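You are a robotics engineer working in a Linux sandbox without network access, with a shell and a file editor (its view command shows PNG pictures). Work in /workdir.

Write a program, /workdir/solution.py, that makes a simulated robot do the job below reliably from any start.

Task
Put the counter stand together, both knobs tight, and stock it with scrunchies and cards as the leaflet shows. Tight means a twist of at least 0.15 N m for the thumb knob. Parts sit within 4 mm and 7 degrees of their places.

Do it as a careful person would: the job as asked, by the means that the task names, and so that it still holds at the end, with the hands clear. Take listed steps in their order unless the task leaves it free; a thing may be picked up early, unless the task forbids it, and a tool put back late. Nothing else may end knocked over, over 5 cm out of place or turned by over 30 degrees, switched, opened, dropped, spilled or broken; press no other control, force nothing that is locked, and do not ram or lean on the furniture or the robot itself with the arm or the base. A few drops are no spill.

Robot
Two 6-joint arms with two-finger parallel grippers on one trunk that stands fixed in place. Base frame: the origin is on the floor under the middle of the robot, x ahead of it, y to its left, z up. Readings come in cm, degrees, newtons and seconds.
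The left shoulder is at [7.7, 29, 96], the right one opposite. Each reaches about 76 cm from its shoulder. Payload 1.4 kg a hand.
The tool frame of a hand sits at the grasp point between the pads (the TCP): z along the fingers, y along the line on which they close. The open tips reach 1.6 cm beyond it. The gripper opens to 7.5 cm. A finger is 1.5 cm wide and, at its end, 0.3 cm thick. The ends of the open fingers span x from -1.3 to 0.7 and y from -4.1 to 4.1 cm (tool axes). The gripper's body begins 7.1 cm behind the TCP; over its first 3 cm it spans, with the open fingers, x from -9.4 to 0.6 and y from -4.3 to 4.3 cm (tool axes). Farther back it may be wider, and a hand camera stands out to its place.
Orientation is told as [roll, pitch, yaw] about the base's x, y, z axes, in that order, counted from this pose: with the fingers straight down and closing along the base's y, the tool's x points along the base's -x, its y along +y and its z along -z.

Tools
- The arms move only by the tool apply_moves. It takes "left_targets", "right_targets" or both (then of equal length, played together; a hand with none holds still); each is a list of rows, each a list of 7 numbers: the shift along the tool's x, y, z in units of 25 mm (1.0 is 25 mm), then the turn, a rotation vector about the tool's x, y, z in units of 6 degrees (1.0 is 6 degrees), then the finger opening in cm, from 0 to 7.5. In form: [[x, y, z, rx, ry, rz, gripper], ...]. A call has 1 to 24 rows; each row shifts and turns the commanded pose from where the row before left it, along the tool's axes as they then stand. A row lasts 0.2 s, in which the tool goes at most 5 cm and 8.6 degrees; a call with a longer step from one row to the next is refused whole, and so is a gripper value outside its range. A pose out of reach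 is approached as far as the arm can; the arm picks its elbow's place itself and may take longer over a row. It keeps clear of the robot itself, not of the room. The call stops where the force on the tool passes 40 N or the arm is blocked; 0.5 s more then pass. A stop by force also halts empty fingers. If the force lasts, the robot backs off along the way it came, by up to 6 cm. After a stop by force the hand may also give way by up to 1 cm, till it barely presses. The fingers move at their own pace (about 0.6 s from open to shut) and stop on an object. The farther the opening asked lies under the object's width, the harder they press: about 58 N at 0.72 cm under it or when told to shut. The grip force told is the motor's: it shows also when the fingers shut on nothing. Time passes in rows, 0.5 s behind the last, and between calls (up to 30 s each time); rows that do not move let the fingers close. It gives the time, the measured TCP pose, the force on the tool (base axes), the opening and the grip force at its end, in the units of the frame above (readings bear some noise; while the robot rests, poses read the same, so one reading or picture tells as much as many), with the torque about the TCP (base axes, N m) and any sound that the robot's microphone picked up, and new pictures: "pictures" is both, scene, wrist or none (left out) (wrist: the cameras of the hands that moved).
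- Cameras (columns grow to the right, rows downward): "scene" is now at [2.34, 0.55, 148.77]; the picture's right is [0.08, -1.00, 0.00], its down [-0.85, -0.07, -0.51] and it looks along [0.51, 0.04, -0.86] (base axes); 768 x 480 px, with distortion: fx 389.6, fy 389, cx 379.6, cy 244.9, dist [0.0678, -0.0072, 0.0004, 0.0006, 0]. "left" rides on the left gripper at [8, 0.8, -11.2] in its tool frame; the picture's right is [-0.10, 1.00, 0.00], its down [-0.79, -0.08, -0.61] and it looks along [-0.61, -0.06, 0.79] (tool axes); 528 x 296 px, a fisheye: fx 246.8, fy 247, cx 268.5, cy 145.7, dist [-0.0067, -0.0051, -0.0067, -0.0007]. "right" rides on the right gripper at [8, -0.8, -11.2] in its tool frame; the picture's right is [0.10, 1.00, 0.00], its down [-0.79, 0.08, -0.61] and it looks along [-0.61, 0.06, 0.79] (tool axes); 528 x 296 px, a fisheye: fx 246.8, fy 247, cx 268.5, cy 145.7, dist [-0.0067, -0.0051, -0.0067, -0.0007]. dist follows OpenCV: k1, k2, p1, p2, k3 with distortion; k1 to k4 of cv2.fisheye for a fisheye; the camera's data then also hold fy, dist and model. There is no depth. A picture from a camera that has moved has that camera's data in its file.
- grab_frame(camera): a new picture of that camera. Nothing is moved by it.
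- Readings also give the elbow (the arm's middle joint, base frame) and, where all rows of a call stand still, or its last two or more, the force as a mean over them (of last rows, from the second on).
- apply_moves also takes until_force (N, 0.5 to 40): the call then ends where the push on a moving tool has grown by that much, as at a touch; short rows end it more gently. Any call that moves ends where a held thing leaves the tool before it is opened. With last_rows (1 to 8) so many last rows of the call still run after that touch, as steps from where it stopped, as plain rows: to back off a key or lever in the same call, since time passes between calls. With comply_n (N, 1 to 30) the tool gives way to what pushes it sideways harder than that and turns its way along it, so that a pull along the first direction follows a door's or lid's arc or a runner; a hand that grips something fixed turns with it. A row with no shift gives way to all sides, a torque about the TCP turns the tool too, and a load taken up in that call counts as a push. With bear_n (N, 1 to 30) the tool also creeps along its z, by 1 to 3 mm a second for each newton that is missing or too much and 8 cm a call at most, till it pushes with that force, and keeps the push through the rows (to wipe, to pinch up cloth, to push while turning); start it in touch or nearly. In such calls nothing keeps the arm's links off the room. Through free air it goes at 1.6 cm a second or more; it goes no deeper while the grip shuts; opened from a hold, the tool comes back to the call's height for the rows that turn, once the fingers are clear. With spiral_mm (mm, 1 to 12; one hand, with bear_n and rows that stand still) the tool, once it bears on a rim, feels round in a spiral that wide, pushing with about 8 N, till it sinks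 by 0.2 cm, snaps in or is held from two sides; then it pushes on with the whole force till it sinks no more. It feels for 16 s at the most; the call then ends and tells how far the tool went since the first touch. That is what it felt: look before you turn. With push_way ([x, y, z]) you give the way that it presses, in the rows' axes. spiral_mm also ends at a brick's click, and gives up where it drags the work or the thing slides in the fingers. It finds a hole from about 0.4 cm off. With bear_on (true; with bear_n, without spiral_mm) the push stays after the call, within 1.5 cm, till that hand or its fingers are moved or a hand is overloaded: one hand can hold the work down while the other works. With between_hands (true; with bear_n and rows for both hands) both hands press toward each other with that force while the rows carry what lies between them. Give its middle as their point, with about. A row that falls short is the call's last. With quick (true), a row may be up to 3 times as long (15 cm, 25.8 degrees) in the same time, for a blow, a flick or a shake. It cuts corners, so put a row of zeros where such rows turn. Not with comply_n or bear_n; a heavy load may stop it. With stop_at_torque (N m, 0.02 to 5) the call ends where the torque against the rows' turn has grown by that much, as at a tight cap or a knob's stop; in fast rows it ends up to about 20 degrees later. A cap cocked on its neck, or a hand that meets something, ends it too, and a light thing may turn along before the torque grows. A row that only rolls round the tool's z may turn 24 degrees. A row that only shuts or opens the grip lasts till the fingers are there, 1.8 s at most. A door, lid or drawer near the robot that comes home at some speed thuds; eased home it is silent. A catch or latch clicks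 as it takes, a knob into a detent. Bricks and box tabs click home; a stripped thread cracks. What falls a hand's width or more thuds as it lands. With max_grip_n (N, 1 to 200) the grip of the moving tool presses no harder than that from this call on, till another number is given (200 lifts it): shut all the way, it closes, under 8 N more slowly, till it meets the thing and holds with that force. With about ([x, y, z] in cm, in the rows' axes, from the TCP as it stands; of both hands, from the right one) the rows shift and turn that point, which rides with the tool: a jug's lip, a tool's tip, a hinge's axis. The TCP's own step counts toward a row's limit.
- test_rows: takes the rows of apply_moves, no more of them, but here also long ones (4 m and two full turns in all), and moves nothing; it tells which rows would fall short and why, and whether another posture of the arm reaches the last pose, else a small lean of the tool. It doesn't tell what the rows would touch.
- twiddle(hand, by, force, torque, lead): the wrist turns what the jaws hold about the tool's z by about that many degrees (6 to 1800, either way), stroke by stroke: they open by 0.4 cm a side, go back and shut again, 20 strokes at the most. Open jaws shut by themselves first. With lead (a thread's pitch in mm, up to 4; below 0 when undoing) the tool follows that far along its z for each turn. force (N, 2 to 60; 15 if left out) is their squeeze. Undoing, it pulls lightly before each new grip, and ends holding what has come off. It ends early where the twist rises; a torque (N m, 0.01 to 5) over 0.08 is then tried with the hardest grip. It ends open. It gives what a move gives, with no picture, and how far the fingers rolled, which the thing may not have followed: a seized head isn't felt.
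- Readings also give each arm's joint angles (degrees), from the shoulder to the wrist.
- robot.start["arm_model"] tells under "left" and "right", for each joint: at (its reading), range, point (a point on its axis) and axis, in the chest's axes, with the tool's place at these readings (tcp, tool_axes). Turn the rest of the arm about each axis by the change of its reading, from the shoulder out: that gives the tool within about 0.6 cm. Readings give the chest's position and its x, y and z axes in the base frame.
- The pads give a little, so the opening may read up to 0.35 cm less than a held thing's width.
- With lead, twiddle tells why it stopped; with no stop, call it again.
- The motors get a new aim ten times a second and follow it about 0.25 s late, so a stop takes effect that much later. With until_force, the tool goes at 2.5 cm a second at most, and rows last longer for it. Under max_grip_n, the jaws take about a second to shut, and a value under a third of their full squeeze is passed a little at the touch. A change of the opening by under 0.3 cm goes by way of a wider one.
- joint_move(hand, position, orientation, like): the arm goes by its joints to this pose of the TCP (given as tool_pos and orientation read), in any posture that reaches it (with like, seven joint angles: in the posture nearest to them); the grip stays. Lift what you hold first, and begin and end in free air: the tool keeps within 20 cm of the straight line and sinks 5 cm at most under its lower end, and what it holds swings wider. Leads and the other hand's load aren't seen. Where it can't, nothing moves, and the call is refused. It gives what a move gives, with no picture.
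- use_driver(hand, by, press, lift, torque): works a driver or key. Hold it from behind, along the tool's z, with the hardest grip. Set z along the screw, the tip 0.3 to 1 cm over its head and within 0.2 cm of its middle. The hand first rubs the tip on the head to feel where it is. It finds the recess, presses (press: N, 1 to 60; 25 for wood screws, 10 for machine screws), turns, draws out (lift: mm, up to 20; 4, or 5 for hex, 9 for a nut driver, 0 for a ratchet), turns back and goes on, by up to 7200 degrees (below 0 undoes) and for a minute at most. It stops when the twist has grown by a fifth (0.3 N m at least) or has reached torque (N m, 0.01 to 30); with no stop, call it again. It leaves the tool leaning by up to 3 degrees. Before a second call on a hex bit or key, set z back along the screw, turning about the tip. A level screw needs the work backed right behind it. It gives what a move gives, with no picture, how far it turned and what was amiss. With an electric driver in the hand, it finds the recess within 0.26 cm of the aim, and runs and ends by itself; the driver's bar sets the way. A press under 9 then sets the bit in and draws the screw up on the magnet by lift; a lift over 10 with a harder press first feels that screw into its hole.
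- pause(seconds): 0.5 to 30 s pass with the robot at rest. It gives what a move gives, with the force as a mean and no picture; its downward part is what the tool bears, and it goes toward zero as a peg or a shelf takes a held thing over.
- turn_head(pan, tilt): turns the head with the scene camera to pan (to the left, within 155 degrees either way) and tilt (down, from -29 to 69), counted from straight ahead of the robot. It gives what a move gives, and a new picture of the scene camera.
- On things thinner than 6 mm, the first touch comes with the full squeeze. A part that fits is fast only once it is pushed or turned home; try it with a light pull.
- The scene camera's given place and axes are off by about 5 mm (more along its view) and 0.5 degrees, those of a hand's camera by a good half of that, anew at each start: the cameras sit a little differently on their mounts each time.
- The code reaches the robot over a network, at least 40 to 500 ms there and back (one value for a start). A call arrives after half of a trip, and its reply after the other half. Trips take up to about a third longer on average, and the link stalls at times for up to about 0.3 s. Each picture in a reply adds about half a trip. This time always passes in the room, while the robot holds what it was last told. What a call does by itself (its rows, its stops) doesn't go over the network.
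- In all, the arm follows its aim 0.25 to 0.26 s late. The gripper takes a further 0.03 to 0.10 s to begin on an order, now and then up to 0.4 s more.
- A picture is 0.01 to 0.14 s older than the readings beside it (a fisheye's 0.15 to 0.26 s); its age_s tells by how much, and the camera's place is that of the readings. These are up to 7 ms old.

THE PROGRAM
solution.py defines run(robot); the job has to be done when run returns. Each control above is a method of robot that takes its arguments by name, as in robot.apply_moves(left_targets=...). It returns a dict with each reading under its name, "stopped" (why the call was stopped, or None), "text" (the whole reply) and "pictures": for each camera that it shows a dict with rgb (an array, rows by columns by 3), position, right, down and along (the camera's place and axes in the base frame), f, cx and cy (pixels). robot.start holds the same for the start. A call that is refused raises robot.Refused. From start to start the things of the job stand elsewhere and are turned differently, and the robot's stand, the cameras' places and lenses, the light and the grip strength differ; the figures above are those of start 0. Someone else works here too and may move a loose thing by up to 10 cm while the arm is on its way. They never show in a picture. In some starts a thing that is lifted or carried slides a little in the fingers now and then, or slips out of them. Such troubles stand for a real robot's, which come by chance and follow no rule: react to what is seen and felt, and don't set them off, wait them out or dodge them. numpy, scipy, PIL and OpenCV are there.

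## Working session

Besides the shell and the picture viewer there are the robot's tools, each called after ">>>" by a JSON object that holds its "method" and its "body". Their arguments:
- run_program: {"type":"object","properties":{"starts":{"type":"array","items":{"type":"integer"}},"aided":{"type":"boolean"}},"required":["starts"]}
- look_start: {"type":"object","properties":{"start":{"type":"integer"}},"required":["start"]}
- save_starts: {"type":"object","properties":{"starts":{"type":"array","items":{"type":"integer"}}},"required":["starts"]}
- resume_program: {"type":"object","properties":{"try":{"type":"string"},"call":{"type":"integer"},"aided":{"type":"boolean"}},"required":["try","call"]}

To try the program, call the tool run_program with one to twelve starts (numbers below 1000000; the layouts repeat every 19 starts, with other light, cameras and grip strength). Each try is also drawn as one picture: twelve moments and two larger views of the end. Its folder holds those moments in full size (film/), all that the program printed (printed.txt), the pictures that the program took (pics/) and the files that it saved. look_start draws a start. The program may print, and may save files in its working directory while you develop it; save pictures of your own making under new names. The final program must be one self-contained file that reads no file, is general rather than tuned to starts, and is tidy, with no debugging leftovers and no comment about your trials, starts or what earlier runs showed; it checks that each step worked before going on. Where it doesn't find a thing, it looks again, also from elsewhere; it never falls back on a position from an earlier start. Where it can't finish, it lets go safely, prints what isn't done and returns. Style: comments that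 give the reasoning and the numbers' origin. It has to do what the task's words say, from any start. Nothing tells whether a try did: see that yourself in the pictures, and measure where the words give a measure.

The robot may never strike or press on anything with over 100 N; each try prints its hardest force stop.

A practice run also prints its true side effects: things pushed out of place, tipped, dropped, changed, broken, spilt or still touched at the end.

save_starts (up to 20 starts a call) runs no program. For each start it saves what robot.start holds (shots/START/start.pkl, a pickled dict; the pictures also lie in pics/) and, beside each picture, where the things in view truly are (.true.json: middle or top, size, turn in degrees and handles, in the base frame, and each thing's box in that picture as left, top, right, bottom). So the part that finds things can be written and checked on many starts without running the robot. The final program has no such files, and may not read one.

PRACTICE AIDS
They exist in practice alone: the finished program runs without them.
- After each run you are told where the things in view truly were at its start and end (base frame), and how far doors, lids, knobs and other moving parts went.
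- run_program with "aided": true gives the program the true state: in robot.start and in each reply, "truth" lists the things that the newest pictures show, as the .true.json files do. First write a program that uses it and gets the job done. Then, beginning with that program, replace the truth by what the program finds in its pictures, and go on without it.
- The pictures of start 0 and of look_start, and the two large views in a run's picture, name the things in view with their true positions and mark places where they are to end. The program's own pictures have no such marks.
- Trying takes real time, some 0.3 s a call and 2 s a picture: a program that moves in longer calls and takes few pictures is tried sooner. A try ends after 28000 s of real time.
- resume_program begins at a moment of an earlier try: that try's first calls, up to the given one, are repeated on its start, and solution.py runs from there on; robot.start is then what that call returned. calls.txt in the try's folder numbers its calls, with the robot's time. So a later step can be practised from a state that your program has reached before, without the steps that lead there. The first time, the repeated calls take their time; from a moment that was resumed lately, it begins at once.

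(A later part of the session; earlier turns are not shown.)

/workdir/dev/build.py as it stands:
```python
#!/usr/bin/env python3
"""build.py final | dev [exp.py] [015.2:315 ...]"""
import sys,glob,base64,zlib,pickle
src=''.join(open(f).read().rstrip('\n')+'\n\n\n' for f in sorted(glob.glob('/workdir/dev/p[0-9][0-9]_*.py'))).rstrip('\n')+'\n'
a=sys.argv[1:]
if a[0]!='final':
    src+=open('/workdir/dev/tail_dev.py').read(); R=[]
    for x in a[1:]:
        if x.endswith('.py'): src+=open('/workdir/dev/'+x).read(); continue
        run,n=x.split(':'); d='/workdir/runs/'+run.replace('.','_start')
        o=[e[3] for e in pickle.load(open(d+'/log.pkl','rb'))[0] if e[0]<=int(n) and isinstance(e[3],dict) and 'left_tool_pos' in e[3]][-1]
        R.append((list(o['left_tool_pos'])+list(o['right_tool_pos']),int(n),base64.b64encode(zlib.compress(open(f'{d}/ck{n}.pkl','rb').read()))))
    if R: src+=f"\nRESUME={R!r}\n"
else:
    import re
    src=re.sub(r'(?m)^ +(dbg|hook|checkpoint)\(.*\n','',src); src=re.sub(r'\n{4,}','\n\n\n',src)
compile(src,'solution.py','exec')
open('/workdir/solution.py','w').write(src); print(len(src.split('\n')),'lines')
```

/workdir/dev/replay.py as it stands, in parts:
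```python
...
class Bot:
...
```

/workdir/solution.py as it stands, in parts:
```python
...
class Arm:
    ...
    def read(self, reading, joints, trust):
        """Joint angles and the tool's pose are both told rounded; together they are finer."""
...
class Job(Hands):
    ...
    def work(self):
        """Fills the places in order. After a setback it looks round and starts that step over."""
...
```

>>> {"method": "run_program", "body": {"starts": [298,255,129,282,272,201,289,268,243,292,130,121], "aided": true}}

```text
start 298: the program ran to its end; ended at 9 s after 5 calls; force stops 0; side effects: none; picture: runs/057_start298/film.png
truly, at the start (base frame, cm): stand plinth middle [56.9, 2.8, 75.3], turned -92.0 degrees; stand upright middle [30.5, 21.2, 74.8], turned 100.0 degrees; scrunchie post middle [45.6, 24.4, 78.4], turned -59.0 degrees; stand upright middle [39.0, 22.3, 74.8], turned 95.0 degrees; scrunchie post middle [47.5, 15.3, 78.4], turned -110.0 degrees; hook rail middle [31.6, -4.8, 75.3], turned -71.0 degrees; header card middle [52.7, -30.1, 77.6], turned -95.0 degrees; hang card middle [43.7, -33.6, 78.8], turned -95.0 degrees; hang card middle [37.8, -24.7, 78.8], turned -95.0 degrees; hang card middle [37.1, -33.0, 78.8], turned -95.0 degrees; hang card middle [44.4, -25.2, 78.8], turned -95.0 degrees; stand scrunchie middle [50.4, 39.3, 74.7], turned -82.0 degrees; stand scrunchie middle [40.9, 40.1, 74.7], turned -173.0 degrees; stand scrunchie middle [67.8, 29.8, 74.7], turned 26.0 degrees; stand scrunchie middle [39.7, 52.0, 74.7], turned -35.0 degrees; stand scrunchie middle [51.1, 48.6, 74.7], turned -78.0 degrees
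truly, at the end (base frame, cm): stand plinth middle [56.9, 2.8, 75.3], turned -92.0 degrees; stand upright middle [30.5, 21.2, 74.8], turned 100.0 degrees; scrunchie post middle [45.6, 24.4, 78.4], turned -59.0 degrees; stand upright middle [39.0, 22.3, 74.8], turned 95.0 degrees; scrunchie post middle [47.5, 15.3, 78.4], turned -110.0 degrees; hook rail middle [31.6, -4.8, 75.3], turned -71.0 degrees; header card middle [52.7, -30.1, 77.6], turned -95.0 degrees; hang card middle [43.7, -33.6, 78.8], turned -95.0 degrees; hang card middle [37.8, -24.7, 78.8], turned -95.0 degrees; hang card middle [37.1, -33.0, 78.8], turned -95.0 degrees; hang card middle [44.4, -25.2, 78.8], turned -95.0 degrees; stand scrunchie middle [50.4, 39.3, 74.7], turned -82.0 degrees; stand scrunchie middle [40.9, 40.1, 74.7], turned -173.0 degrees; stand scrunchie middle [67.8, 29.8, 74.7], turned 26.0 degrees; stand scrunchie middle [39.7, 52.0, 74.7], turned -35.0 degrees; stand scrunchie middle [51.1, 48.6, 74.7], turned -78.0 degrees
Not done: left wood post, right wood post, left white upright, right white upright, left purple scrunchie, right teal scrunchie, left pink scrunchie, right yellow scrunchie, left white scrunchie, right white scrunchie, rail, left pink knob, right pink knob, header, orange card, green card, red card, blue card.
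 in run
    job.work()
    ~~~~~~~~^^
  File "solution.py", line 2425, in work
    self.begin()
    ~~~~~~~~~~^^
  File "solution.py", line 1791, in begin
    view = self.turn_head(pan, tilt)
  File "solution.py", line 1368, in turn_head
    view = self.picture("scene", self.call("turn_head", pan=pan, tilt=tilt))
  File "solution.py", line 1311, in picture
    view = View(reply["pictures"][camera], self.table_colours.get(camera))
TypeError: _vinit() takes 2 positional arguments but 3 were given

start 255: the program ran to its end; ended at 9 s after 5 calls; force stops 0; side effects: none; picture: runs/057_start255/film.png
truly, at the start (base frame, cm): stand plinth middle [51.8, -1.0, 75.3], turned -84.0 degrees; stand upright middle [23.3, 12.6, 74.8], turned 91.0 degrees; scrunchie post middle [39.6, 16.7, 78.4], turned -109.0 degrees; stand upright middle [32.9, 13.8, 74.8], turned 96.0 degrees; scrunchie post middle [41.6, 10.0, 78.4], turned -92.0 degrees; hook rail middle [33.3, -10.0, 75.3], turned -90.0 degrees; header card middle [49.6, -36.9, 77.6], turned -103.0 degrees; hang card middle [40.3, -39.1, 78.8], turned -103.0 degrees; hang card middle [35.7, -29.4, 78.8], turned -103.0 degrees; hang card middle [33.8, -37.6, 78.8], turned -103.0 degrees; hang card middle [42.1, -30.9, 78.8], turned -103.0 degrees; stand scrunchie middle [50.5, 44.7, 74.7], turned -4.0 degrees; stand scrunchie middle [29.6, 28.0, 74.7], turned 32.0 degrees; stand scrunchie middle [62.7, 29.0, 74.7], turned 112.0 degrees; stand scrunchie middle [36.1, 47.6, 74.7], turned 64.0 degrees; stand scrunchie middle [67.5, 39.9, 74.7], turned -25.0 degrees
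truly, at the end (base frame, cm): stand plinth middle [51.8, -1.0, 75.3], turned -84.0 degrees; stand upright middle [23.3, 12.6, 74.8], turned 91.0 degrees; scrunchie post middle [39.6, 16.7, 78.4], turned -109.0 degrees; stand upright middle [32.9, 13.8, 74.8], turned 96.0 degrees; scrunchie post middle [41.6, 10.0, 78.4], turned -92.0 degrees; hook rail middle [33.3, -10.0, 75.3], turned -90.0 degrees; header card middle [49.6, -36.9, 77.6], turned -103.0 degrees; hang card middle [40.3, -39.1, 78.8], turned -103.0 degrees; hang card middle [35.7, -29.4, 78.8], turned -103.0 degrees; hang card middle [33.8, -37.6, 78.8], turned -103.0 degrees; hang card middle [42.1, -30.9, 78.8], turned -103.0 degrees; stand scrunchie middle [50.5, 44.7, 74.7], turned -4.0 degrees; stand scrunchie middle [29.6, 28.0, 74.7], turned 32.0 degrees; stand scrunchie middle [62.7, 29.0, 74.7], turned 112.0 degrees; stand scrunchie middle [36.1, 47.6, 74.7], turned 64.0 degrees; stand scrunchie middle [67.5, 39.9, 74.7], turned -25.0 degrees
Not done: left wood post, right wood post, left white upright, right white upright, left purple scrunchie, right teal scrunchie, left pink scrunchie, right yellow scrunchie, left white scrunchie, right white scrunchie, rail, left pink knob, right pink knob, header, orange card, green card, red card, blue card.
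 in run
    job.work()
    ~~~~~~~~^^
  File "solution.py", line 2425, in work
    self.begin()
    ~~~~~~~~~~^^
  File "solution.py", line 1791, in begin
    view = self.turn_head(pan, tilt)
  File "solution.py", line 1368, in turn_head
    view = self.picture("scene", self.call("turn_head", pan=pan, tilt=tilt))
  File "solution.py", line 1311, in picture
    view = View(reply["pictures"][camera], self.table_colours.get(camera))
TypeError: _vinit() takes 2 positional arguments but 3 were given

start 129: the program ran to its end; ended at 9 s after 5 calls; force stops 0; side effects: none; picture: runs/057_start129/film.png
truly, at the start (base frame, cm): stand plinth middle [63.8, 13.1, 75.3], turned -88.0 degrees; stand upright middle [36.2, 21.5, 74.8], turned 98.0 degrees; scrunchie post middle [54.3, 25.8, 78.4], turned -59.0 degrees; stand upright middle [44.7, 23.3, 74.8], turned 89.0 degrees; scrunchie post middle [53.0, 9.4, 78.4], turned -87.0 degrees; hook rail middle [42.1, -2.4, 75.3], turned -88.0 degrees; header card middle [68.4, -31.6, 77.6], turned -114.0 degrees; hang card middle [58.8, -31.9, 78.8], turned -114.0 degrees; hang card middle [56.2, -21.5, 78.8], turned -114.0 degrees; hang card middle [52.8, -29.2, 78.8], turned -114.0 degrees; hang card middle [62.2, -24.2, 78.8], turned -114.0 degrees; stand scrunchie middle [55.2, 43.5, 74.7], turned -65.0 degrees; stand scrunchie middle [37.7, 35.7, 74.7], turned -25.0 degrees; stand scrunchie middle [67.9, 43.6, 74.7], turned 6.0 degrees; stand scrunchie middle [47.8, 52.9, 74.7], turned -53.0 degrees; stand scrunchie middle [74.6, 59.0, 74.7], turned 5.0 degrees
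truly, at the end (base frame, cm): stand plinth middle [63.8, 13.1, 75.3], turned -88.0 degrees; stand upright middle [36.2, 21.5, 74.8], turned 98.0 degrees; scrunchie post middle [54.3, 25.8, 78.4], turned -59.0 degrees; stand upright middle [44.7, 23.3, 74.8], turned 89.0 degrees; scrunchie post middle [53.0, 9.4, 78.4], turned -87.0 degrees; hook rail middle [42.1, -2.4, 75.3], turned -88.0 degrees; header card middle [68.4, -31.6, 77.6], turned -114.0 degrees; hang card middle [58.8, -31.9, 78.8], turned -114.0 degrees; hang card middle [56.2, -21.5, 78.8], turned -114.0 degrees; hang card middle [52.8, -29.2, 78.8], turned -114.0 degrees; hang card middle [62.2, -24.2, 78.8], turned -114.0 degrees; stand scrunchie middle [55.2, 43.5, 74.7], turned -65.0 degrees; stand scrunchie middle [37.7, 35.7, 74.7], turned -25.0 degrees; stand scrunchie middle [67.9, 43.6, 74.7], turned 6.0 degrees; stand scrunchie middle [47.8, 52.9, 74.7], turned -53.0 degrees; stand scrunchie middle [74.6, 59.0, 74.7], turned 5.0 degrees
Not done: left wood post, right wood post, left white upright, right white upright, left purple scrunchie, right teal scrunchie, left pink scrunchie, right yellow scrunchie, left white scrunchie, right white scrunchie, rail, left pink knob, right pink knob, header, orange card, green card, red card, blue card.
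 in run
    job.work()
    ~~~~~~~~^^
  File "solution.py", line 2425, in work
    self.begin()
    ~~~~~~~~~~^^
  File "solution.py", line 1791, in begin
    view = self.turn_head(pan, tilt)
  File "solution.py", line 1368, in turn_head
    view = self.picture("scene", self.call("turn_head", pan=pan, tilt=tilt))
  File "solution.py", line 1311, in picture
    view = View(reply["pictures"][camera], self.table_colours.get(camera))
TypeError: _vinit() takes 2 positional arguments but 3 were given

start 282: the program ran to its end; ended at 8 s after 5 calls; force stops 0; side effects: none; picture: runs/057_start282/film.png
truly, at the start (base frame, cm): stand plinth middle [64.5, -5.6, 75.3], turned -92.0 degrees; stand upright middle [33.5, 4.1, 74.8], turned 97.0 degrees; scrunchie post middle [54.3, 7.3, 78.4], turned -97.0 degrees; stand upright middle [44.6, 9.4, 74.8], turned 97.0 degrees; scrunchie post middle [49.6, -3.2, 78.4], turned -61.0 degrees; hook rail middle [41.9, -19.6, 75.3], turned -87.0 degrees; header card middle [69.6, -43.2, 77.6], turned -105.0 degrees; hang card middle [60.2, -45.1, 78.8], turned -105.0 degrees; hang card middle [56.0, -35.3, 78.8], turned -105.0 degrees; hang card middle [53.8, -43.4, 78.8], turned -105.0 degrees; hang card middle [62.3, -37.0, 78.8], turned -105.0 degrees; stand scrunchie middle [58.6, 30.4, 74.7], turned 115.0 degrees; stand scrunchie middle [45.9, 28.5, 74.7], turned 168.0 degrees; stand scrunchie middle [73.4, 25.6, 74.7], turned -55.0 degrees; stand scrunchie middle [68.9, 41.0, 74.7], turned -155.0 degrees; stand scrunchie middle [44.0, 40.6, 74.7], turned 54.0 degrees
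truly, at the end (base frame, cm): stand plinth middle [64.5, -5.6, 75.3], turned -92.0 degrees; stand upright middle [33.5, 4.1, 74.8], turned 97.0 degrees; scrunchie post middle [54.3, 7.3, 78.4], turned -97.0 degrees; stand upright middle [44.6, 9.4, 74.8], turned 97.0 degrees; scrunchie post middle [49.6, -3.2, 78.4], turned -61.0 degrees; hook rail middle [41.9, -19.6, 75.3], turned -87.0 degrees; header card middle [69.6, -43.2, 77.6], turned -105.0 degrees; hang card middle [60.2, -45.1, 78.8], turned -105.0 degrees; hang card middle [56.0, -35.3, 78.8], turned -105.0 degrees; hang card middle [53.8, -43.4, 78.8], turned -105.0 degrees; hang card middle [62.3, -37.0, 78.8], turned -105.0 degrees; stand scrunchie middle [58.6, 30.4, 74.7], turned 115.0 degrees; stand scrunchie middle [45.9, 28.5, 74.7], turned 168.0 degrees; stand scrunchie middle [73.4, 25.6, 74.7], turned -55.0 degrees; stand scrunchie middle [68.9, 41.0, 74.7], turned -155.0 degrees; stand scrunchie middle [44.0, 40.6, 74.7], turned 54.0 degrees
Not done: left wood post, right wood post, left white upright, right white upright, left purple scrunchie, right teal scrunchie, left pink scrunchie, right yellow scrunchie, left white scrunchie, right white scrunchie, rail, left pink knob, right pink knob, header, orange card, green card, red card, blue card.
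 in run
    job.work()
    ~~~~~~~~^^
  File "solution.py", line 2425, in work
    self.begin()
    ~~~~~~~~~~^^
  File "solution.py", line 1791, in begin
    view = self.turn_head(pan, tilt)
  File "solution.py", line 1368, in turn_head
    view = self.picture("scene", self.call("turn_head", pan=pan, tilt=tilt))
  File "solution.py", line 1311, in picture
    view = View(reply["pictures"][camera], self.table_colours.get(camera))
TypeError: _vinit() takes 2 positional arguments but 3 were given

start 272: the program ran to its end; ended at 8 s after 5 calls; force stops 0; side effects: none; picture: runs/057_start272/film.png
truly, at the start (base frame, cm): stand plinth middle [53.3, 9.9, 75.3], turned -89.0 degrees; stand upright middle [31.1, 28.4, 74.8], turned 75.0 degrees; scrunchie post middle [43.4, 25.2, 78.4], turned -92.0 degrees; stand upright middle [38.4, 29.0, 74.8], turned 97.0 degrees; scrunchie post middle [39.5, 15.4, 78.4], turned -98.0 degrees; hook rail middle [39.3, -1.0, 75.3], turned -85.0 degrees; header card middle [61.0, -26.9, 77.6], turned -83.0 degrees; hang card middle [52.9, -32.1, 78.8], turned -83.0 degrees; hang card middle [45.4, -24.5, 78.8], turned -83.0 degrees; hang card middle [46.3, -32.8, 78.8], turned -83.0 degrees; hang card middle [51.9, -23.7, 78.8], turned -83.0 degrees; stand scrunchie middle [54.4, 40.1, 74.7], turned -156.0 degrees; stand scrunchie middle [30.2, 42.7, 74.7], turned 144.0 degrees; stand scrunchie middle [49.5, 53.8, 74.7], turned 90.0 degrees; stand scrunchie middle [30.4, 52.6, 74.7], turned -149.0 degrees; stand scrunchie middle [65.2, 47.5, 74.7], turned -175.0 degrees
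truly, at the end (base frame, cm): stand plinth middle [53.3, 9.9, 75.3], turned -89.0 degrees; stand upright middle [31.1, 28.4, 74.8], turned 75.0 degrees; scrunchie post middle [43.4, 25.2, 78.4], turned -92.0 degrees; stand upright middle [38.4, 29.0, 74.8], turned 97.0 degrees; scrunchie post middle [39.5, 15.4, 78.4], turned -98.0 degrees; hook rail middle [39.3, -1.0, 75.3], turned -85.0 degrees; header card middle [61.0, -26.9, 77.6], turned -83.0 degrees; hang card middle [52.9, -32.1, 78.8], turned -83.0 degrees; hang card middle [45.4, -24.5, 78.8], turned -83.0 degrees; hang card middle [46.3, -32.8, 78.8], turned -83.0 degrees; hang card middle [51.9, -23.7, 78.8], turned -83.0 degrees; stand scrunchie middle [54.4, 40.1, 74.7], turned -156.0 degrees; stand scrunchie middle [30.2, 42.7, 74.7], turned 144.0 degrees; stand scrunchie middle [49.5, 53.8, 74.7], turned 90.0 degrees; stand scrunchie middle [30.4, 52.6, 74.7], turned -149.0 degrees; stand scrunchie middle [65.2, 47.5, 74.7], turned -175.0 degrees
Not done: left wood post, right wood post, left white upright, right white upright, left purple scrunchie, right teal scrunchie, left pink scrunchie, right yellow scrunchie, left white scrunchie, right white scrunchie, rail, left pink knob, right pink knob, header, orange card, green card, red card, blue card.
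 in run
    job.work()
    ~~~~~~~~^^
  File "solution.py", line 2425, in work
    self.begin()
    ~~~~~~~~~~^^
  File "solution.py", line 1791, in begin
    view = self.turn_head(pan, tilt)
  File "solution.py", line 1368, in turn_head
    view = self.picture("scene", self.call("turn_head", pan=pan, tilt=tilt))
  File "solution.py", line 1311, in picture
    view = View(reply["pictures"][camera], self.table_colours.get(camera))
TypeError: _vinit() takes 2 positional arguments but 3 were given

start 201: the program ran to its end; ended at 10 s after 5 calls; force stops 0; side effects: none; picture: runs/057_start201/film.png
truly, at the start (base frame, cm): stand plinth middle [58.8, -0.4, 75.3], turned -92.0 degrees; stand upright middle [31.7, 17.4, 74.8], turned 87.0 degrees; scrunchie post middle [45.8, 17.8, 78.4], turned -91.0 degrees; stand upright middle [38.5, 16.1, 74.8], turned 106.0 degrees; scrunchie post middle [47.7, 3.7, 78.4], turned -94.0 degrees; hook rail middle [40.6, -9.7, 75.3], turned -90.0 degrees; header card middle [57.7, -32.9, 77.6], turned -87.0 degrees; hang card middle [49.4, -37.6, 78.8], turned -87.0 degrees; hang card middle [42.3, -29.6, 78.8], turned -87.0 degrees; hang card middle [42.8, -38.0, 78.8], turned -87.0 degrees; hang card middle [48.9, -29.2, 78.8], turned -87.0 degrees; stand scrunchie middle [39.9, 30.2, 74.7], turned 70.0 degrees; stand scrunchie middle [64.8, 26.3, 74.7], turned 3.0 degrees; stand scrunchie middle [71.3, 41.8, 74.7], turned 74.0 degrees; stand scrunchie middle [36.9, 45.4, 74.7], turned -39.0 degrees; stand scrunchie middle [54.4, 48.5, 74.7], turned -121.0 degrees
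truly, at the end (base frame, cm): stand plinth middle [58.8, -0.4, 75.3], turned -92.0 degrees; stand upright middle [31.7, 17.4, 74.8], turned 87.0 degrees; scrunchie post middle [45.8, 17.8, 78.4], turned -91.0 degrees; stand upright middle [38.5, 16.1, 74.8], turned 106.0 degrees; scrunchie post middle [47.7, 3.7, 78.4], turned -94.0 degrees; hook rail middle [40.6, -9.7, 75.3], turned -90.0 degrees; header card middle [57.7, -32.9, 77.6], turned -87.0 degrees; hang card middle [49.4, -37.6, 78.8], turned -87.0 degrees; hang card middle [42.3, -29.6, 78.8], turned -87.0 degrees; hang card middle [42.8, -38.0, 78.8], turned -87.0 degrees; hang card middle [48.9, -29.2, 78.8], turned -87.0 degrees; stand scrunchie middle [39.9, 30.2, 74.7], turned 70.0 degrees; stand scrunchie middle [64.8, 26.3, 74.7], turned 3.0 degrees; stand scrunchie middle [71.3, 41.8, 74.7], turned 74.0 degrees; stand scrunchie middle [36.9, 45.4, 74.7], turned -39.0 degrees; stand scrunchie middle [54.4, 48.5, 74.7], turned -121.0 degrees
Not done: left wood post, right wood post, left white upright, right white upright, left purple scrunchie, right teal scrunchie, left pink scrunchie, right yellow scrunchie, left white scrunchie, right white scrunchie, rail, left pink knob, right pink knob, header, orange card, green card, red card, blue card.
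 in run
    job.work()
    ~~~~~~~~^^
  File "solution.py", line 2425, in work
    self.begin()
    ~~~~~~~~~~^^
  File "solution.py", line 1791, in begin
    view = self.turn_head(pan, tilt)
  File "solution.py", line 1368, in turn_head
    view = self.picture("scene", self.call("turn_head", pan=pan, tilt=tilt))
  File "solution.py", line 1311, in picture
    view = View(reply["pictures"][camera], self.table_colours.get(camera))
TypeError: _vinit() takes 2 positional arguments but 3 were given

start 289: the program ran to its end; ended at 10 s after 5 calls; force stops 0; side effects: none; picture: runs/057_start289/film.png
truly, at the start (base frame, cm): stand plinth middle [54.0, 4.5, 75.3], turned -93.0 degrees; stand upright middle [25.3, 19.3, 74.8], turned 73.0 degrees; scrunchie post middle [43.8, 23.8, 78.4], turned -94.0 degrees; stand upright middle [31.9, 22.5, 74.8], turned 92.0 degrees; scrunchie post middle [43.1, 16.4, 78.4], turned -73.0 degrees; hook rail middle [32.2, -5.5, 75.3], turned -124.0 degrees; header card middle [59.5, -29.1, 77.6], turned -75.0 degrees; hang card middle [52.2, -35.4, 78.8], turned -75.0 degrees; hang card middle [43.7, -29.0, 78.8], turned -75.0 degrees; hang card middle [45.8, -37.1, 78.8], turned -75.0 degrees; hang card middle [50.1, -27.3, 78.8], turned -75.0 degrees; stand scrunchie middle [63.7, 54.0, 74.7], turned -54.0 degrees; stand scrunchie middle [53.0, 43.1, 74.7], turned 10.0 degrees; stand scrunchie middle [43.6, 35.5, 74.7], turned -14.0 degrees; stand scrunchie middle [27.4, 49.1, 74.7], turned -57.0 degrees; stand scrunchie middle [55.0, 33.5, 74.7], turned -137.0 degrees
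truly, at the end (base frame, cm): stand plinth middle [54.0, 4.5, 75.3], turned -93.0 degrees; stand upright middle [25.3, 19.3, 74.8], turned 73.0 degrees; scrunchie post middle [43.8, 23.8, 78.4], turned -94.0 degrees; stand upright middle [31.9, 22.5, 74.8], turned 92.0 degrees; scrunchie post middle [43.1, 16.4, 78.4], turned -73.0 degrees; hook rail middle [32.2, -5.5, 75.3], turned -124.0 degrees; header card middle [59.5, -29.1, 77.6], turned -75.0 degrees; hang card middle [52.2, -35.4, 78.8], turned -75.0 degrees; hang card middle [43.7, -29.0, 78.8], turned -75.0 degrees; hang card middle [45.8, -37.1, 78.8], turned -75.0 degrees; hang card middle [50.1, -27.3, 78.8], turned -75.0 degrees; stand scrunchie middle [63.7, 54.0, 74.7], turned -54.0 degrees; stand scrunchie middle [53.0, 43.1, 74.7], turned 10.0 degrees; stand scrunchie middle [43.6, 35.5, 74.7], turned -14.0 degrees; stand scrunchie middle [27.4, 49.1, 74.7], turned -57.0 degrees; stand scrunchie middle [55.0, 33.5, 74.7], turned -137.0 degrees
Not done: left wood post, right wood post, left white upright, right white upright, left purple scrunchie, right teal scrunchie, left pink scrunchie, right yellow scrunchie, left white scrunchie, right white scrunchie, rail, left pink knob, right pink knob, header, orange card, green card, red card, blue card.
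 in run
    job.work()
    ~~~~~~~~^^
  File "solution.py", line 2425, in work
    self.begin()
    ~~~~~~~~~~^^
  File "solution.py", line 1791, in begin
    view = self.turn_head(pan, tilt)
  File "solution.py", line 1368, in turn_head
    view = self.picture("scene", self.call("turn_head", pan=pan, tilt=tilt))
  File "solution.py", line 1311, in picture
    view = View(reply["pictures"][camera], self.table_colours.get(camera))
TypeError: _vinit() takes 2 positional arguments but 3 were given

start 268: the program ran to its end; ended at 8 s after 5 calls; force stops 0; side effects: none; picture: runs/057_start268/film.png
truly, at the start (base frame, cm): stand plinth middle [58.5, 2.9, 75.3], turned -91.0 degrees; stand upright middle [34.8, 21.4, 74.8], turned 108.0 degrees; scrunchie post middle [48.4, 18.4, 78.4], turned -80.0 degrees; stand upright middle [42.7, 19.6, 74.8], turned 81.0 degrees; scrunchie post middle [49.3, 8.5, 78.4], turned -81.0 degrees; hook rail middle [43.8, -7.4, 75.3], turned -89.0 degrees; header card middle [56.9, -30.8, 77.6], turned -89.0 degrees; hang card middle [48.4, -35.1, 78.8], turned -89.0 degrees; hang card middle [41.6, -26.9, 78.8], turned -89.0 degrees; hang card middle [41.8, -35.3, 78.8], turned -89.0 degrees; hang card middle [48.2, -26.7, 78.8], turned -89.0 degrees; stand scrunchie middle [56.2, 52.5, 74.7], turned -40.0 degrees; stand scrunchie middle [38.3, 36.2, 74.7], turned -157.0 degrees; stand scrunchie middle [71.6, 34.3, 74.7], turned -112.0 degrees; stand scrunchie middle [46.5, 48.5, 74.7], turned -1.0 degrees; stand scrunchie middle [73.7, 47.8, 74.7], turned -117.0 degrees
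truly, at the end (base frame, cm): stand plinth middle [58.5, 2.9, 75.3], turned -91.0 degrees; stand upright middle [34.8, 21.4, 74.8], turned 108.0 degrees; scrunchie post middle [48.4, 18.4, 78.4], turned -80.0 degrees; stand upright middle [42.7, 19.6, 74.8], turned 81.0 degrees; scrunchie post middle [49.3, 8.5, 78.4], turned -81.0 degrees; hook rail middle [43.8, -7.4, 75.3], turned -89.0 degrees; header card middle [56.9, -30.8, 77.6], turned -89.0 degrees; hang card middle [48.4, -35.1, 78.8], turned -89.0 degrees; hang card middle [41.6, -26.9, 78.8], turned -89.0 degrees; hang card middle [41.8, -35.3, 78.8], turned -89.0 degrees; hang card middle [48.2, -26.7, 78.8], turned -89.0 degrees; stand scrunchie middle [56.2, 52.5, 74.7], turned -40.0 degrees; stand scrunchie middle [38.3, 36.2, 74.7], turned -157.0 degrees; stand scrunchie middle [71.6, 34.3, 74.7], turned -112.0 degrees; stand scrunchie middle [46.5, 48.5, 74.7], turned -1.0 degrees; stand scrunchie middle [73.7, 47.8, 74.7], turned -117.0 degrees
Not done: left wood post, right wood post, left white upright, right white upright, left purple scrunchie, right teal scrunchie, left pink scrunchie, right yellow scrunchie, left white scrunchie, right white scrunchie, rail, left pink knob, right pink knob, header, orange card, green card, red card, blue card.
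 in run
    job.work()
    ~~~~~~~~^^
  File "solution.py", line 2425, in work
    self.begin()
    ~~~~~~~~~~^^
  File "solution.py", line 1791, in begin
    view = self.turn_head(pan, tilt)
  File "solution.py", line 1368, in turn_head
    view = self.picture("scene", self.call("turn_head", pan=pan, tilt=tilt))
  File "solution.py", line 1311, in picture
    view = View(reply["pictures"][camera], self.table_colours.get(camera))
TypeError: _vinit() takes 2 positional arguments but 3 were given

start 243: the program ran to its end; ended at 9 s after 5 calls; force stops 0; side effects: none; picture: runs/057_start243/film.png
truly, at the start (base frame, cm): stand plinth middle [63.8, 13.0, 75.3], turned -88.0 degrees; stand upright middle [36.2, 21.4, 74.8], turned 98.0 degrees; scrunchie post middle [54.3, 25.7, 78.4], turned -59.0 degrees; stand upright middle [44.7, 23.3, 74.8], turned 89.0 degrees; scrunchie post middle [53.0, 9.4, 78.4], turned -87.0 degrees; hook rail middle [42.1, -2.5, 75.3], turned -88.0 degrees; header card middle [68.4, -31.7, 77.6], turned -114.0 degrees; hang card middle [58.8, -31.9, 78.8], turned -114.0 degrees; hang card middle [56.2, -21.5, 78.8], turned -114.0 degrees; hang card middle [52.7, -29.2, 78.8], turned -114.0 degrees; hang card middle [62.2, -24.3, 78.8], turned -114.0 degrees; stand scrunchie middle [55.3, 43.5, 74.7], turned -65.0 degrees; stand scrunchie middle [37.7, 35.6, 74.7], turned -25.0 degrees; stand scrunchie middle [67.9, 43.6, 74.7], turned 6.0 degrees; stand scrunchie middle [47.8, 52.9, 74.7], turned -53.0 degrees; stand scrunchie middle [74.6, 59.0, 74.7], turned 5.0 degrees
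truly, at the end (base frame, cm): stand plinth middle [63.8, 13.0, 75.3], turned -88.0 degrees; stand upright middle [36.2, 21.4, 74.8], turned 98.0 degrees; scrunchie post middle [54.3, 25.7, 78.4], turned -59.0 degrees; stand upright middle [44.7, 23.3, 74.8], turned 89.0 degrees; scrunchie post middle [53.0, 9.4, 78.4], turned -87.0 degrees; hook rail middle [42.1, -2.5, 75.3], turned -88.0 degrees; header card middle [68.4, -31.7, 77.6], turned -114.0 degrees; hang card middle [58.8, -31.9, 78.8], turned -114.0 degrees; hang card middle [56.2, -21.5, 78.8], turned -114.0 degrees; hang card middle [52.7, -29.2, 78.8], turned -114.0 degrees; hang card middle [62.2, -24.3, 78.8], turned -114.0 degrees; stand scrunchie middle [55.3, 43.5, 74.7], turned -65.0 degrees; stand scrunchie middle [37.7, 35.6, 74.7], turned -25.0 degrees; stand scrunchie middle [67.9, 43.6, 74.7], turned 6.0 degrees; stand scrunchie middle [47.8, 52.9, 74.7], turned -53.0 degrees; stand scrunchie middle [74.6, 59.0, 74.7], turned 5.0 degrees
Not done: left wood post, right wood post, left white upright, right white upright, left purple scrunchie, right teal scrunchie, left pink scrunchie, right yellow scrunchie, left white scrunchie, right white scrunchie, rail, left pink knob, right pink knob, header, orange card, green card, red card, blue card.
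 in run
    job.work()
    ~~~~~~~~^^
  File "solution.py", line 2425, in work
    self.begin()
    ~~~~~~~~~~^^
  File "solution.py", line 1791, in begin
    view = self.turn_head(pan, tilt)
  File "solution.py", line 1368, in turn_head
    view = self.picture("scene", self.call("turn_head", pan=pan, tilt=tilt))
  File "solution.py", line 1311, in picture
    view = View(reply["pictures"][camera], self.table_colours.get(camera))
TypeError: _vinit() takes 2 positional arguments but 3 were given

start 292: the program ran to its end; ended at 5 s after 3 calls; force stops 0; side effects: none; picture: runs/057_start292/film.png
truly, at the start (base frame, cm): stand plinth middle [64.0, -0.6, 75.3], turned -83.0 degrees; stand upright middle [37.7, 11.5, 74.8], turned 95.0 degrees; scrunchie post middle [53.1, 4.8, 78.4], turned -126.0 degrees; stand upright middle [42.5, 13.7, 74.8], turned 93.0 degrees; scrunchie post middle [48.5, 10.4, 78.4], turned -111.0 degrees; hook rail middle [45.1, -10.1, 75.3], turned -91.0 degrees; header card middle [65.6, -33.4, 77.6], turned -91.0 degrees; hang card middle [56.9, -37.4, 78.8], turned -91.0 degrees; hang card middle [50.4, -28.9, 78.8], turned -91.0 degrees; hang card middle [50.3, -37.3, 78.8], turned -91.0 degrees; hang card middle [57.0, -29.0, 78.8], turned -91.0 degrees; stand scrunchie middle [45.7, 37.8, 74.7], turned -81.0 degrees; stand scrunchie middle [40.3, 28.7, 74.7], turned 80.0 degrees; stand scrunchie middle [67.6, 37.2, 74.7], turned 36.0 degrees; stand scrunchie middle [39.1, 46.9, 74.7], turned 151.0 degrees; stand scrunchie middle [54.0, 47.2, 74.7], turned 134.0 degrees
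truly, at the end (base frame, cm): stand plinth middle [64.0, -0.6, 75.3], turned -83.0 degrees; stand upright middle [37.7, 11.5, 74.8], turned 95.0 degrees; scrunchie post middle [53.1, 4.8, 78.4], turned -126.0 degrees; stand upright middle [42.5, 13.7, 74.8], turned 93.0 degrees; scrunchie post middle [48.5, 10.4, 78.4], turned -111.0 degrees; hook rail middle [45.1, -10.1, 75.3], turned -91.0 degrees; header card middle [65.6, -33.4, 77.6], turned -91.0 degrees; hang card middle [56.9, -37.4, 78.8], turned -91.0 degrees; hang card middle [50.4, -28.9, 78.8], turned -91.0 degrees; hang card middle [50.3, -37.3, 78.8], turned -91.0 degrees; hang card middle [57.0, -29.0, 78.8], turned -91.0 degrees; stand scrunchie middle [45.7, 37.8, 74.7], turned -81.0 degrees; stand scrunchie middle [40.3, 28.7, 74.7], turned 80.0 degrees; stand scrunchie middle [67.6, 37.2, 74.7], turned 36.0 degrees; stand scrunchie middle [39.1, 46.9, 74.7], turned 151.0 degrees; stand scrunchie middle [54.0, 47.2, 74.7], turned 134.0 degrees
Not done: left wood post, right wood post, left white upright, right white upright, left purple scrunchie, right teal scrunchie, left pink scrunchie, right yellow scrunchie, left white scrunchie, right white scrunchie, rail, left pink knob, right pink knob, header, orange card, green card, red card, blue card.
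 in run
    job.work()
    ~~~~~~~~^^
  File "solution.py", line 2425, in work
    self.begin()
    ~~~~~~~~~~^^
  File "solution.py", line 1791, in begin
    view = self.turn_head(pan, tilt)
  File "solution.py", line 1368, in turn_head
    view = self.picture("scene", self.call("turn_head", pan=pan, tilt=tilt))
  File "solution.py", line 1311, in picture
    view = View(reply["pictures"][camera], self.table_colours.get(camera))
TypeError: _vinit() takes 2 positional arguments but 3 were given

start 130: the program ran to its end; ended at 2 s after 1 calls; force stops 0; side effects: none; picture: runs/057_start130/film.png
truly, at the start (base frame, cm): stand plinth middle [64.5, -5.6, 75.3], turned -92.0 degrees; stand upright middle [33.5, 4.1, 74.8], turned 97.0 degrees; scrunchie post middle [54.3, 7.3, 78.4], turned -97.0 degrees; stand upright middle [44.6, 9.4, 74.8], turned 97.0 degrees; scrunchie post middle [49.6, -3.2, 78.4], turned -61.0 degrees; hook rail middle [41.9, -19.6, 75.3], turned -87.0 degrees; header card middle [69.6, -43.2, 77.6], turned -105.0 degrees; hang card middle [60.2, -45.1, 78.8], turned -105.0 degrees; hang card middle [56.0, -35.3, 78.8], turned -105.0 degrees; hang card middle [53.8, -43.4, 78.8], turned -105.0 degrees; hang card middle [62.3, -37.0, 78.8], turned -105.0 degrees; stand scrunchie middle [58.6, 30.4, 74.7], turned 115.0 degrees; stand scrunchie middle [45.9, 28.5, 74.7], turned 168.0 degrees; stand scrunchie middle [73.4, 25.6, 74.7], turned -55.0 degrees; stand scrunchie middle [68.9, 41.0, 74.7], turned -155.0 degrees; stand scrunchie middle [44.0, 40.6, 74.7], turned 54.0 degrees
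truly, at the end (base frame, cm): stand plinth middle [64.5, -5.6, 75.3], turned -92.0 degrees; stand upright middle [33.5, 4.1, 74.8], turned 97.0 degrees; scrunchie post middle [54.3, 7.3, 78.4], turned -97.0 degrees; stand upright middle [44.6, 9.4, 74.8], turned 97.0 degrees; scrunchie post middle [49.6, -3.2, 78.4], turned -61.0 degrees; hook rail middle [41.9, -19.6, 75.3], turned -87.0 degrees; header card middle [69.6, -43.2, 77.6], turned -105.0 degrees; hang card middle [60.2, -45.1, 78.8], turned -105.0 degrees; hang card middle [56.0, -35.3, 78.8], turned -105.0 degrees; hang card middle [53.8, -43.4, 78.8], turned -105.0 degrees; hang card middle [62.3, -37.0, 78.8], turned -105.0 degrees; stand scrunchie middle [58.6, 30.4, 74.7], turned 115.0 degrees; stand scrunchie middle [45.9, 28.5, 74.7], turned 168.0 degrees; stand scrunchie middle [73.4, 25.6, 74.7], turned -55.0 degrees; stand scrunchie middle [68.9, 41.0, 74.7], turned -155.0 degrees; stand scrunchie middle [44.0, 40.6, 74.7], turned 54.0 degrees
Not done: left wood post, right wood post, left white upright, right white upright, left purple scrunchie, right teal scrunchie, left pink scrunchie, right yellow scrunchie, left white scrunchie, right white scrunchie, rail, left pink knob, right pink knob, header, orange card, green card, red card, blue card.
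 in run
    job.work()
    ~~~~~~~~^^
  File "solution.py", line 2425, in work
    self.begin()
    ~~~~~~~~~~^^
  File "solution.py", line 1791, in begin
    view = self.turn_head(pan, tilt)
  File "solution.py", line 1368, in turn_head
    view = self.picture("scene", self.call("turn_head", pan=pan, tilt=tilt))
  File "solution.py", line 1311, in picture
    view = View(reply["pictures"][camera], self.table_colours.get(camera))
TypeError: _vinit() takes 2 positional arguments but 3 were given

start 121: the program ran to its end; ended at 9 s after 5 calls; force stops 0; side effects: none; picture: runs/057_start121/film.png
truly, at the start (base frame, cm): stand plinth middle [64.0, -0.6, 75.3], turned -83.0 degrees; stand upright middle [37.7, 11.5, 74.8], turned 95.0 degrees; scrunchie post middle [53.1, 4.8, 78.4], turned -126.0 degrees; stand upright middle [42.5, 13.7, 74.8], turned 93.0 degrees; scrunchie post middle [48.5, 10.4, 78.4], turned -111.0 degrees; hook rail middle [45.1, -10.1, 75.3], turned -91.0 degrees; header card middle [65.6, -33.4, 77.6], turned -91.0 degrees; hang card middle [56.9, -37.4, 78.8], turned -91.0 degrees; hang card middle [50.4, -28.9, 78.8], turned -91.0 degrees; hang card middle [50.3, -37.3, 78.8], turned -91.0 degrees; hang card middle [57.0, -29.0, 78.8], turned -91.0 degrees; stand scrunchie middle [45.7, 37.8, 74.7], turned -81.0 degrees; stand scrunchie middle [40.3, 28.7, 74.7], turned 80.0 degrees; stand scrunchie middle [67.6, 37.2, 74.7], turned 36.0 degrees; stand scrunchie middle [39.1, 46.9, 74.7], turned 151.0 degrees; stand scrunchie middle [54.0, 47.2, 74.7], turned 134.0 degrees
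truly, at the end (base frame, cm): stand plinth middle [64.0, -0.6, 75.3], turned -83.0 degrees; stand upright middle [37.7, 11.5, 74.8], turned 95.0 degrees; scrunchie post middle [53.1, 4.8, 78.4], turned -126.0 degrees; stand upright middle [42.5, 13.7, 74.8], turned 93.0 degrees; scrunchie post middle [48.5, 10.4, 78.4], turned -111.0 degrees; hook rail middle [45.1, -10.1, 75.3], turned -91.0 degrees; header card middle [65.6, -33.4, 77.6], turned -91.0 degrees; hang card middle [56.9, -37.4, 78.8], turned -91.0 degrees; hang card middle [50.4, -28.9, 78.8], turned -91.0 degrees; hang card middle [50.3, -37.3, 78.8], turned -91.0 degrees; hang card middle [57.0, -29.0, 78.8], turned -91.0 degrees; stand scrunchie middle [45.7, 37.8, 74.7], turned -81.0 degrees; stand scrunchie middle [40.3, 28.7, 74.7], turned 80.0 degrees; stand scrunchie middle [67.6, 37.2, 74.7], turned 36.0 degrees; stand scrunchie middle [39.1, 46.9, 74.7], turned 151.0 degrees; stand scrunchie middle [54.0, 47.2, 74.7], turned 134.0 degrees
Not done: left wood post, right wood post, left white upright, right white upright, left purple scrunchie, right teal scrunchie, left pink scrunchie, right yellow scrunchie, left white scrunchie, right white scrunchie, rail, left pink knob, right pink knob, header, orange card, green card, red card, blue card.
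 in run
    job.work()
    ~~~~~~~~^^
  File "solution.py", line 2425, in work
    self.begin()
    ~~~~~~~~~~^^
  File "solution.py", line 1791, in begin
    view = self.turn_head(pan, tilt)
  File "solution.py", line 1368, in turn_head
    view = self.picture("scene", self.call("turn_head", pan=pan, tilt=tilt))
  File "solution.py", line 1311, in picture
    view = View(reply["pictures"][camera], self.table_colours.get(camera))
TypeError: _vinit() takes 2 positional arguments but 3 were given
```

```bash
cd /workdir/dev; cat tail_dev.py | cut -c1-260; cat replay.py | cut -c1-220; rm -rf /workdir/runs/057_*
```

```text
# ================= DEV HARNESS (not part of the final file)
import pickle, io, time, traceback, os, sys
np.set_printoptions(precision=2, suppress=True, linewidth=200)
DEV = dict(log=[], obs=[], n=0, t=0.0, out=[], truth={}, dir='.')
def _slim(o):
    o = dict(o)
    if 'pictures' in o: o['pictures'] = {c: {k: v for k, v in p.items() if k != 'rgb'} for c, p in o['pictures'].items()}
    return o
def dbg(*a):
    s = f"[{DEV['n']} {DEV['t']:.0f}s] " + ' '.join(str(round(float(x), 2) if isinstance(x, (float, np.floating)) else x) for x in a)
    if DEV['dir']:
        with open('debug.txt', 'a') as f: f.write(s + '\n')
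    else: print(s)
class Rec:
    def __init__(s, robot):
        s.r = robot; s.Refused = robot.Refused; s.start = robot.start; DEV['log'].append((DEV['n'], 'start', {}, _slim(robot.start)))
        DEV['truth'] = robot.start.get('truth')
    def __getattr__(s, n):
        def f(**k):
            try: o = getattr(s.r, n)(**k)
            except s.Refused as e:
                DEV['log'].append((DEV['n'], n, k, str(e))); dbg('REFUSED', n, str(e)[:300]); raise
            DEV['n'] += 1; DEV['t'] = o.get('t', DEV['t'])
            DEV['log'].append((DEV['n'], n, k, _slim(o)))
            if 'truth' in o: DEV['truth'] = o['truth']
            extra = [l for l in o['text'].split('\n') if not l.startswith(('t:', 'left_', 'right_', 'chest', 'head pan', 'left joints', 'right joints', 'stops so far')) and l.strip()]
            if extra and n not in ('grab_frame', 'turn_head'): dbg('  >', n, ' | '.join(extra)[:600])
            return o
        return f
class _P(pickle.Pickler):
    def persistent_id(s, o):
        if isinstance(o, Rec): return 'robot'
        if isinstance(o, type) and o.__module__ == Rig.__module__ and globals().get(o.__name__) is o: return o.__name__
def checkpoint(rig, label=''):
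    if DEV['dir']:
        with open(f"ck{DEV['n']}.pkl", 'wb') as f: _P(f).dump(rig)
    dbg('CHECKPOINT', label)
def restore(fn, robot):
    class U(pickle.Unpickler):
        def persistent_load(s, i): return robot if i == 'robot' else globals()[i]
    return U(open(fn, 'rb') if isinstance(fn, str) else io.BytesIO(fn)).load()
_obs = Filter.observe
def _observe(self, view, node, shape, cover, *a, **k):
    g = inv(view.camera.at) @ node.at
    fit = _obs(self, view, node, shape, cover, *a, **k)
    px = lambda at: Outline(view, shape, at, fit.cover).pixels.astype(np.float32)
    DEV['obs'].append(dict(n=view.n, cam=view.cam, name=str(node) if isinstance(node, Thing) else 'fingers', guess=px(view.at @ g),
                           fit=px(view.at @ g @ inv(fit.guess) @ fit.at), match=fit.match, due=fit.due, surprise=fit.surprise, good=fit.good,
                           at=node.at, view=view.at, away=twist_to(fit.guess, fit.at)))
    return fit
Filter.observe = _observe
_vi = View.__init__
def _vinit(self, picture):
    _vi(self, picture); self.n = DEV['n']
    self.cam = ([c for c, p in DEV['log'][-1][3].get('pictures', {}).items() if list(p['position']) == list(picture['position'])] + ['?'])[0] if DEV['log'] else '?'
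View.__init__ = _vinit
_run = globals().get('run')
def run(robot):
    t0 = time.process_time()
    if 'RESUME' in globals():
        here = list(robot.start.get('left_tool_pos', [0] * 3)) + list(robot.start.get('right_tool_pos', [0] * 3))
        _, DEV['n'], blob = min(RESUME, key=lambda e: norm(np.subtract(e[0], here)))
    r = Rec(robot)
    try:
        if 'RESUME' in globals():
            import base64, zlib
            job = restore(zlib.decompress(base64.b64decode(blob)), r)
            for t in job.things:
                new = Thing(Filter(), t.kind, t.colour)
                for k, v in vars(new).items():
                    if k in ('coloured', 'plain', 'skin', 'rests', 'middle') or k not in vars(t): setattr(t, k, v)
            hook('restored', job)
            if 'experiment' in globals(): experiment(job)
            else: job.work(); checkpoint(job, 'end'); job.leave()
        elif 'experiment' in globals(): experiment((globals().get('Job') or Rig)(r))
        else: _run(r)
    except Exception:
        dbg(traceback.format_exc()); print(traceback.format_exc()[-500:])
    finally:
        dbg('cpu', time.process_time() - t0)
        if DEV['dir']: pickle.dump((DEV['log'], DEV['obs']), open('log.pkl', 'wb'))
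def rel(thing,goal):
    t=twist_to(goal,thing.at); return np.r_[t[:3],t[3:]/DEG]
def tr(name):
    return [(t['centre'],t['foot_top_z'],t['yaw']) for t in DEV['truth'] or [] if name in t['name']]
def hook(name,*a):
    if 'on_'+name in globals(): globals()['on_'+name](*a)
Arm.stale=np.inf
Job.rack_stood=None
def on_restored(job):
    for p in job.places:
        if 'finished' not in vars(p): p.finished=vars(p).get('fast',False) and p.kind=='knob'; p.seat=p.thing.local if p.thing else p.local
    for a in job.arms:
        if 'way_out' not in vars(a): a.way_out=None
        if 'dead_ends' not in vars(a): a.dead_ends=[]
"""Runs a try's own solution.py on its logged replies. side(ns) may patch it first."""
import pickle,glob,cv2,os,io,contextlib,numpy as np
class Done(BaseException): pass
class Bot:
    class Refused(Exception): pass
    def __init__(s,run,last=10**9):
        s.d='/workdir/runs/'+run; s.L=pickle.load(open(s.d+'/log.pkl','rb'))[0]; s.i=0; s.last=last
        nums=sorted({int(f.split('/')[-1].split('_')[0]) for f in glob.glob(s.d+'/pics/*.png')})
        ent=[e[0] for e in s.L if isinstance(e[3],dict) and e[3].get('pictures')]
        s.fn=dict(zip(ent[::-1],nums[::-1])); s.start=s.reply('start')
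    def reply(s,name):
        if s.i>=len(s.L): raise Done('end')
        n,nm,k,o=s.L[s.i]; s.i+=1
        if nm!=name or n>s.last: raise Done(f'diverged {n} {nm} {name}')
        if not isinstance(o,dict): raise s.Refused(o)
        if o.get('pictures'): o={**o,'pictures':{c:{**p,'rgb':cv2.imread(f'{s.d}/pics/{s.fn[n]:03d}_{c}.png')[:,:,::-1].copy()} for c,p in o['pictures'].items()}}
        return o
    def __getattr__(s,name): return lambda **k: s.reply(name)
def replay(run,side=None,last=10**9):
    ns={'__name__':'sol'}; exec(compile(open(f'/workdir/runs/{run}/solution.py').read(),'sol','exec'),ns)
    ns['DEV']['dir']=None; ns['dbg']=lambda *a:None
    if side: side(ns)
    bot=Bot(run,last); why='returned'
    try:
        with contextlib.redirect_stdout(io.StringIO()):
            job=ns['JOB']=ns['Job'](ns['Rec'](bot)); job.work()
    except Done as e: why=str(e)
    return ns,why,bot
```

```bash
cd /workdir/dev; sed -i 's/^def _vinit(self, picture):/def _vinit(self, picture, *a):/; s/    _vi(self, picture); self.n/    _vi(self, picture, *a); self.n/' tail_dev.py; ./build.py dev; cat > smoke.py <<'E'
from replay import *
import sys
ns={'__name__':'sol'}; exec(compile(open('/workdir/solution.py').read(),'sol','exec'),ns)
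bot=Bot(sys.argv[1],int(sys.argv[2]))
if 'DEV' in ns: ns['DEV']['dir']=None; ns['dbg']=lambda *a:None; bot=ns['Rec'](bot)
try: ns['Job'](bot).work()
except Done as e: print(e)
E
time OMP_NUM_THREADS=1 timeout 300 python3 smoke.py 050_start90 200
```

```text
2560 lines
diverged 201 apply_moves apply_moves
real	0m51.902s
user	0m50.193s
sys	0m1.183s
```

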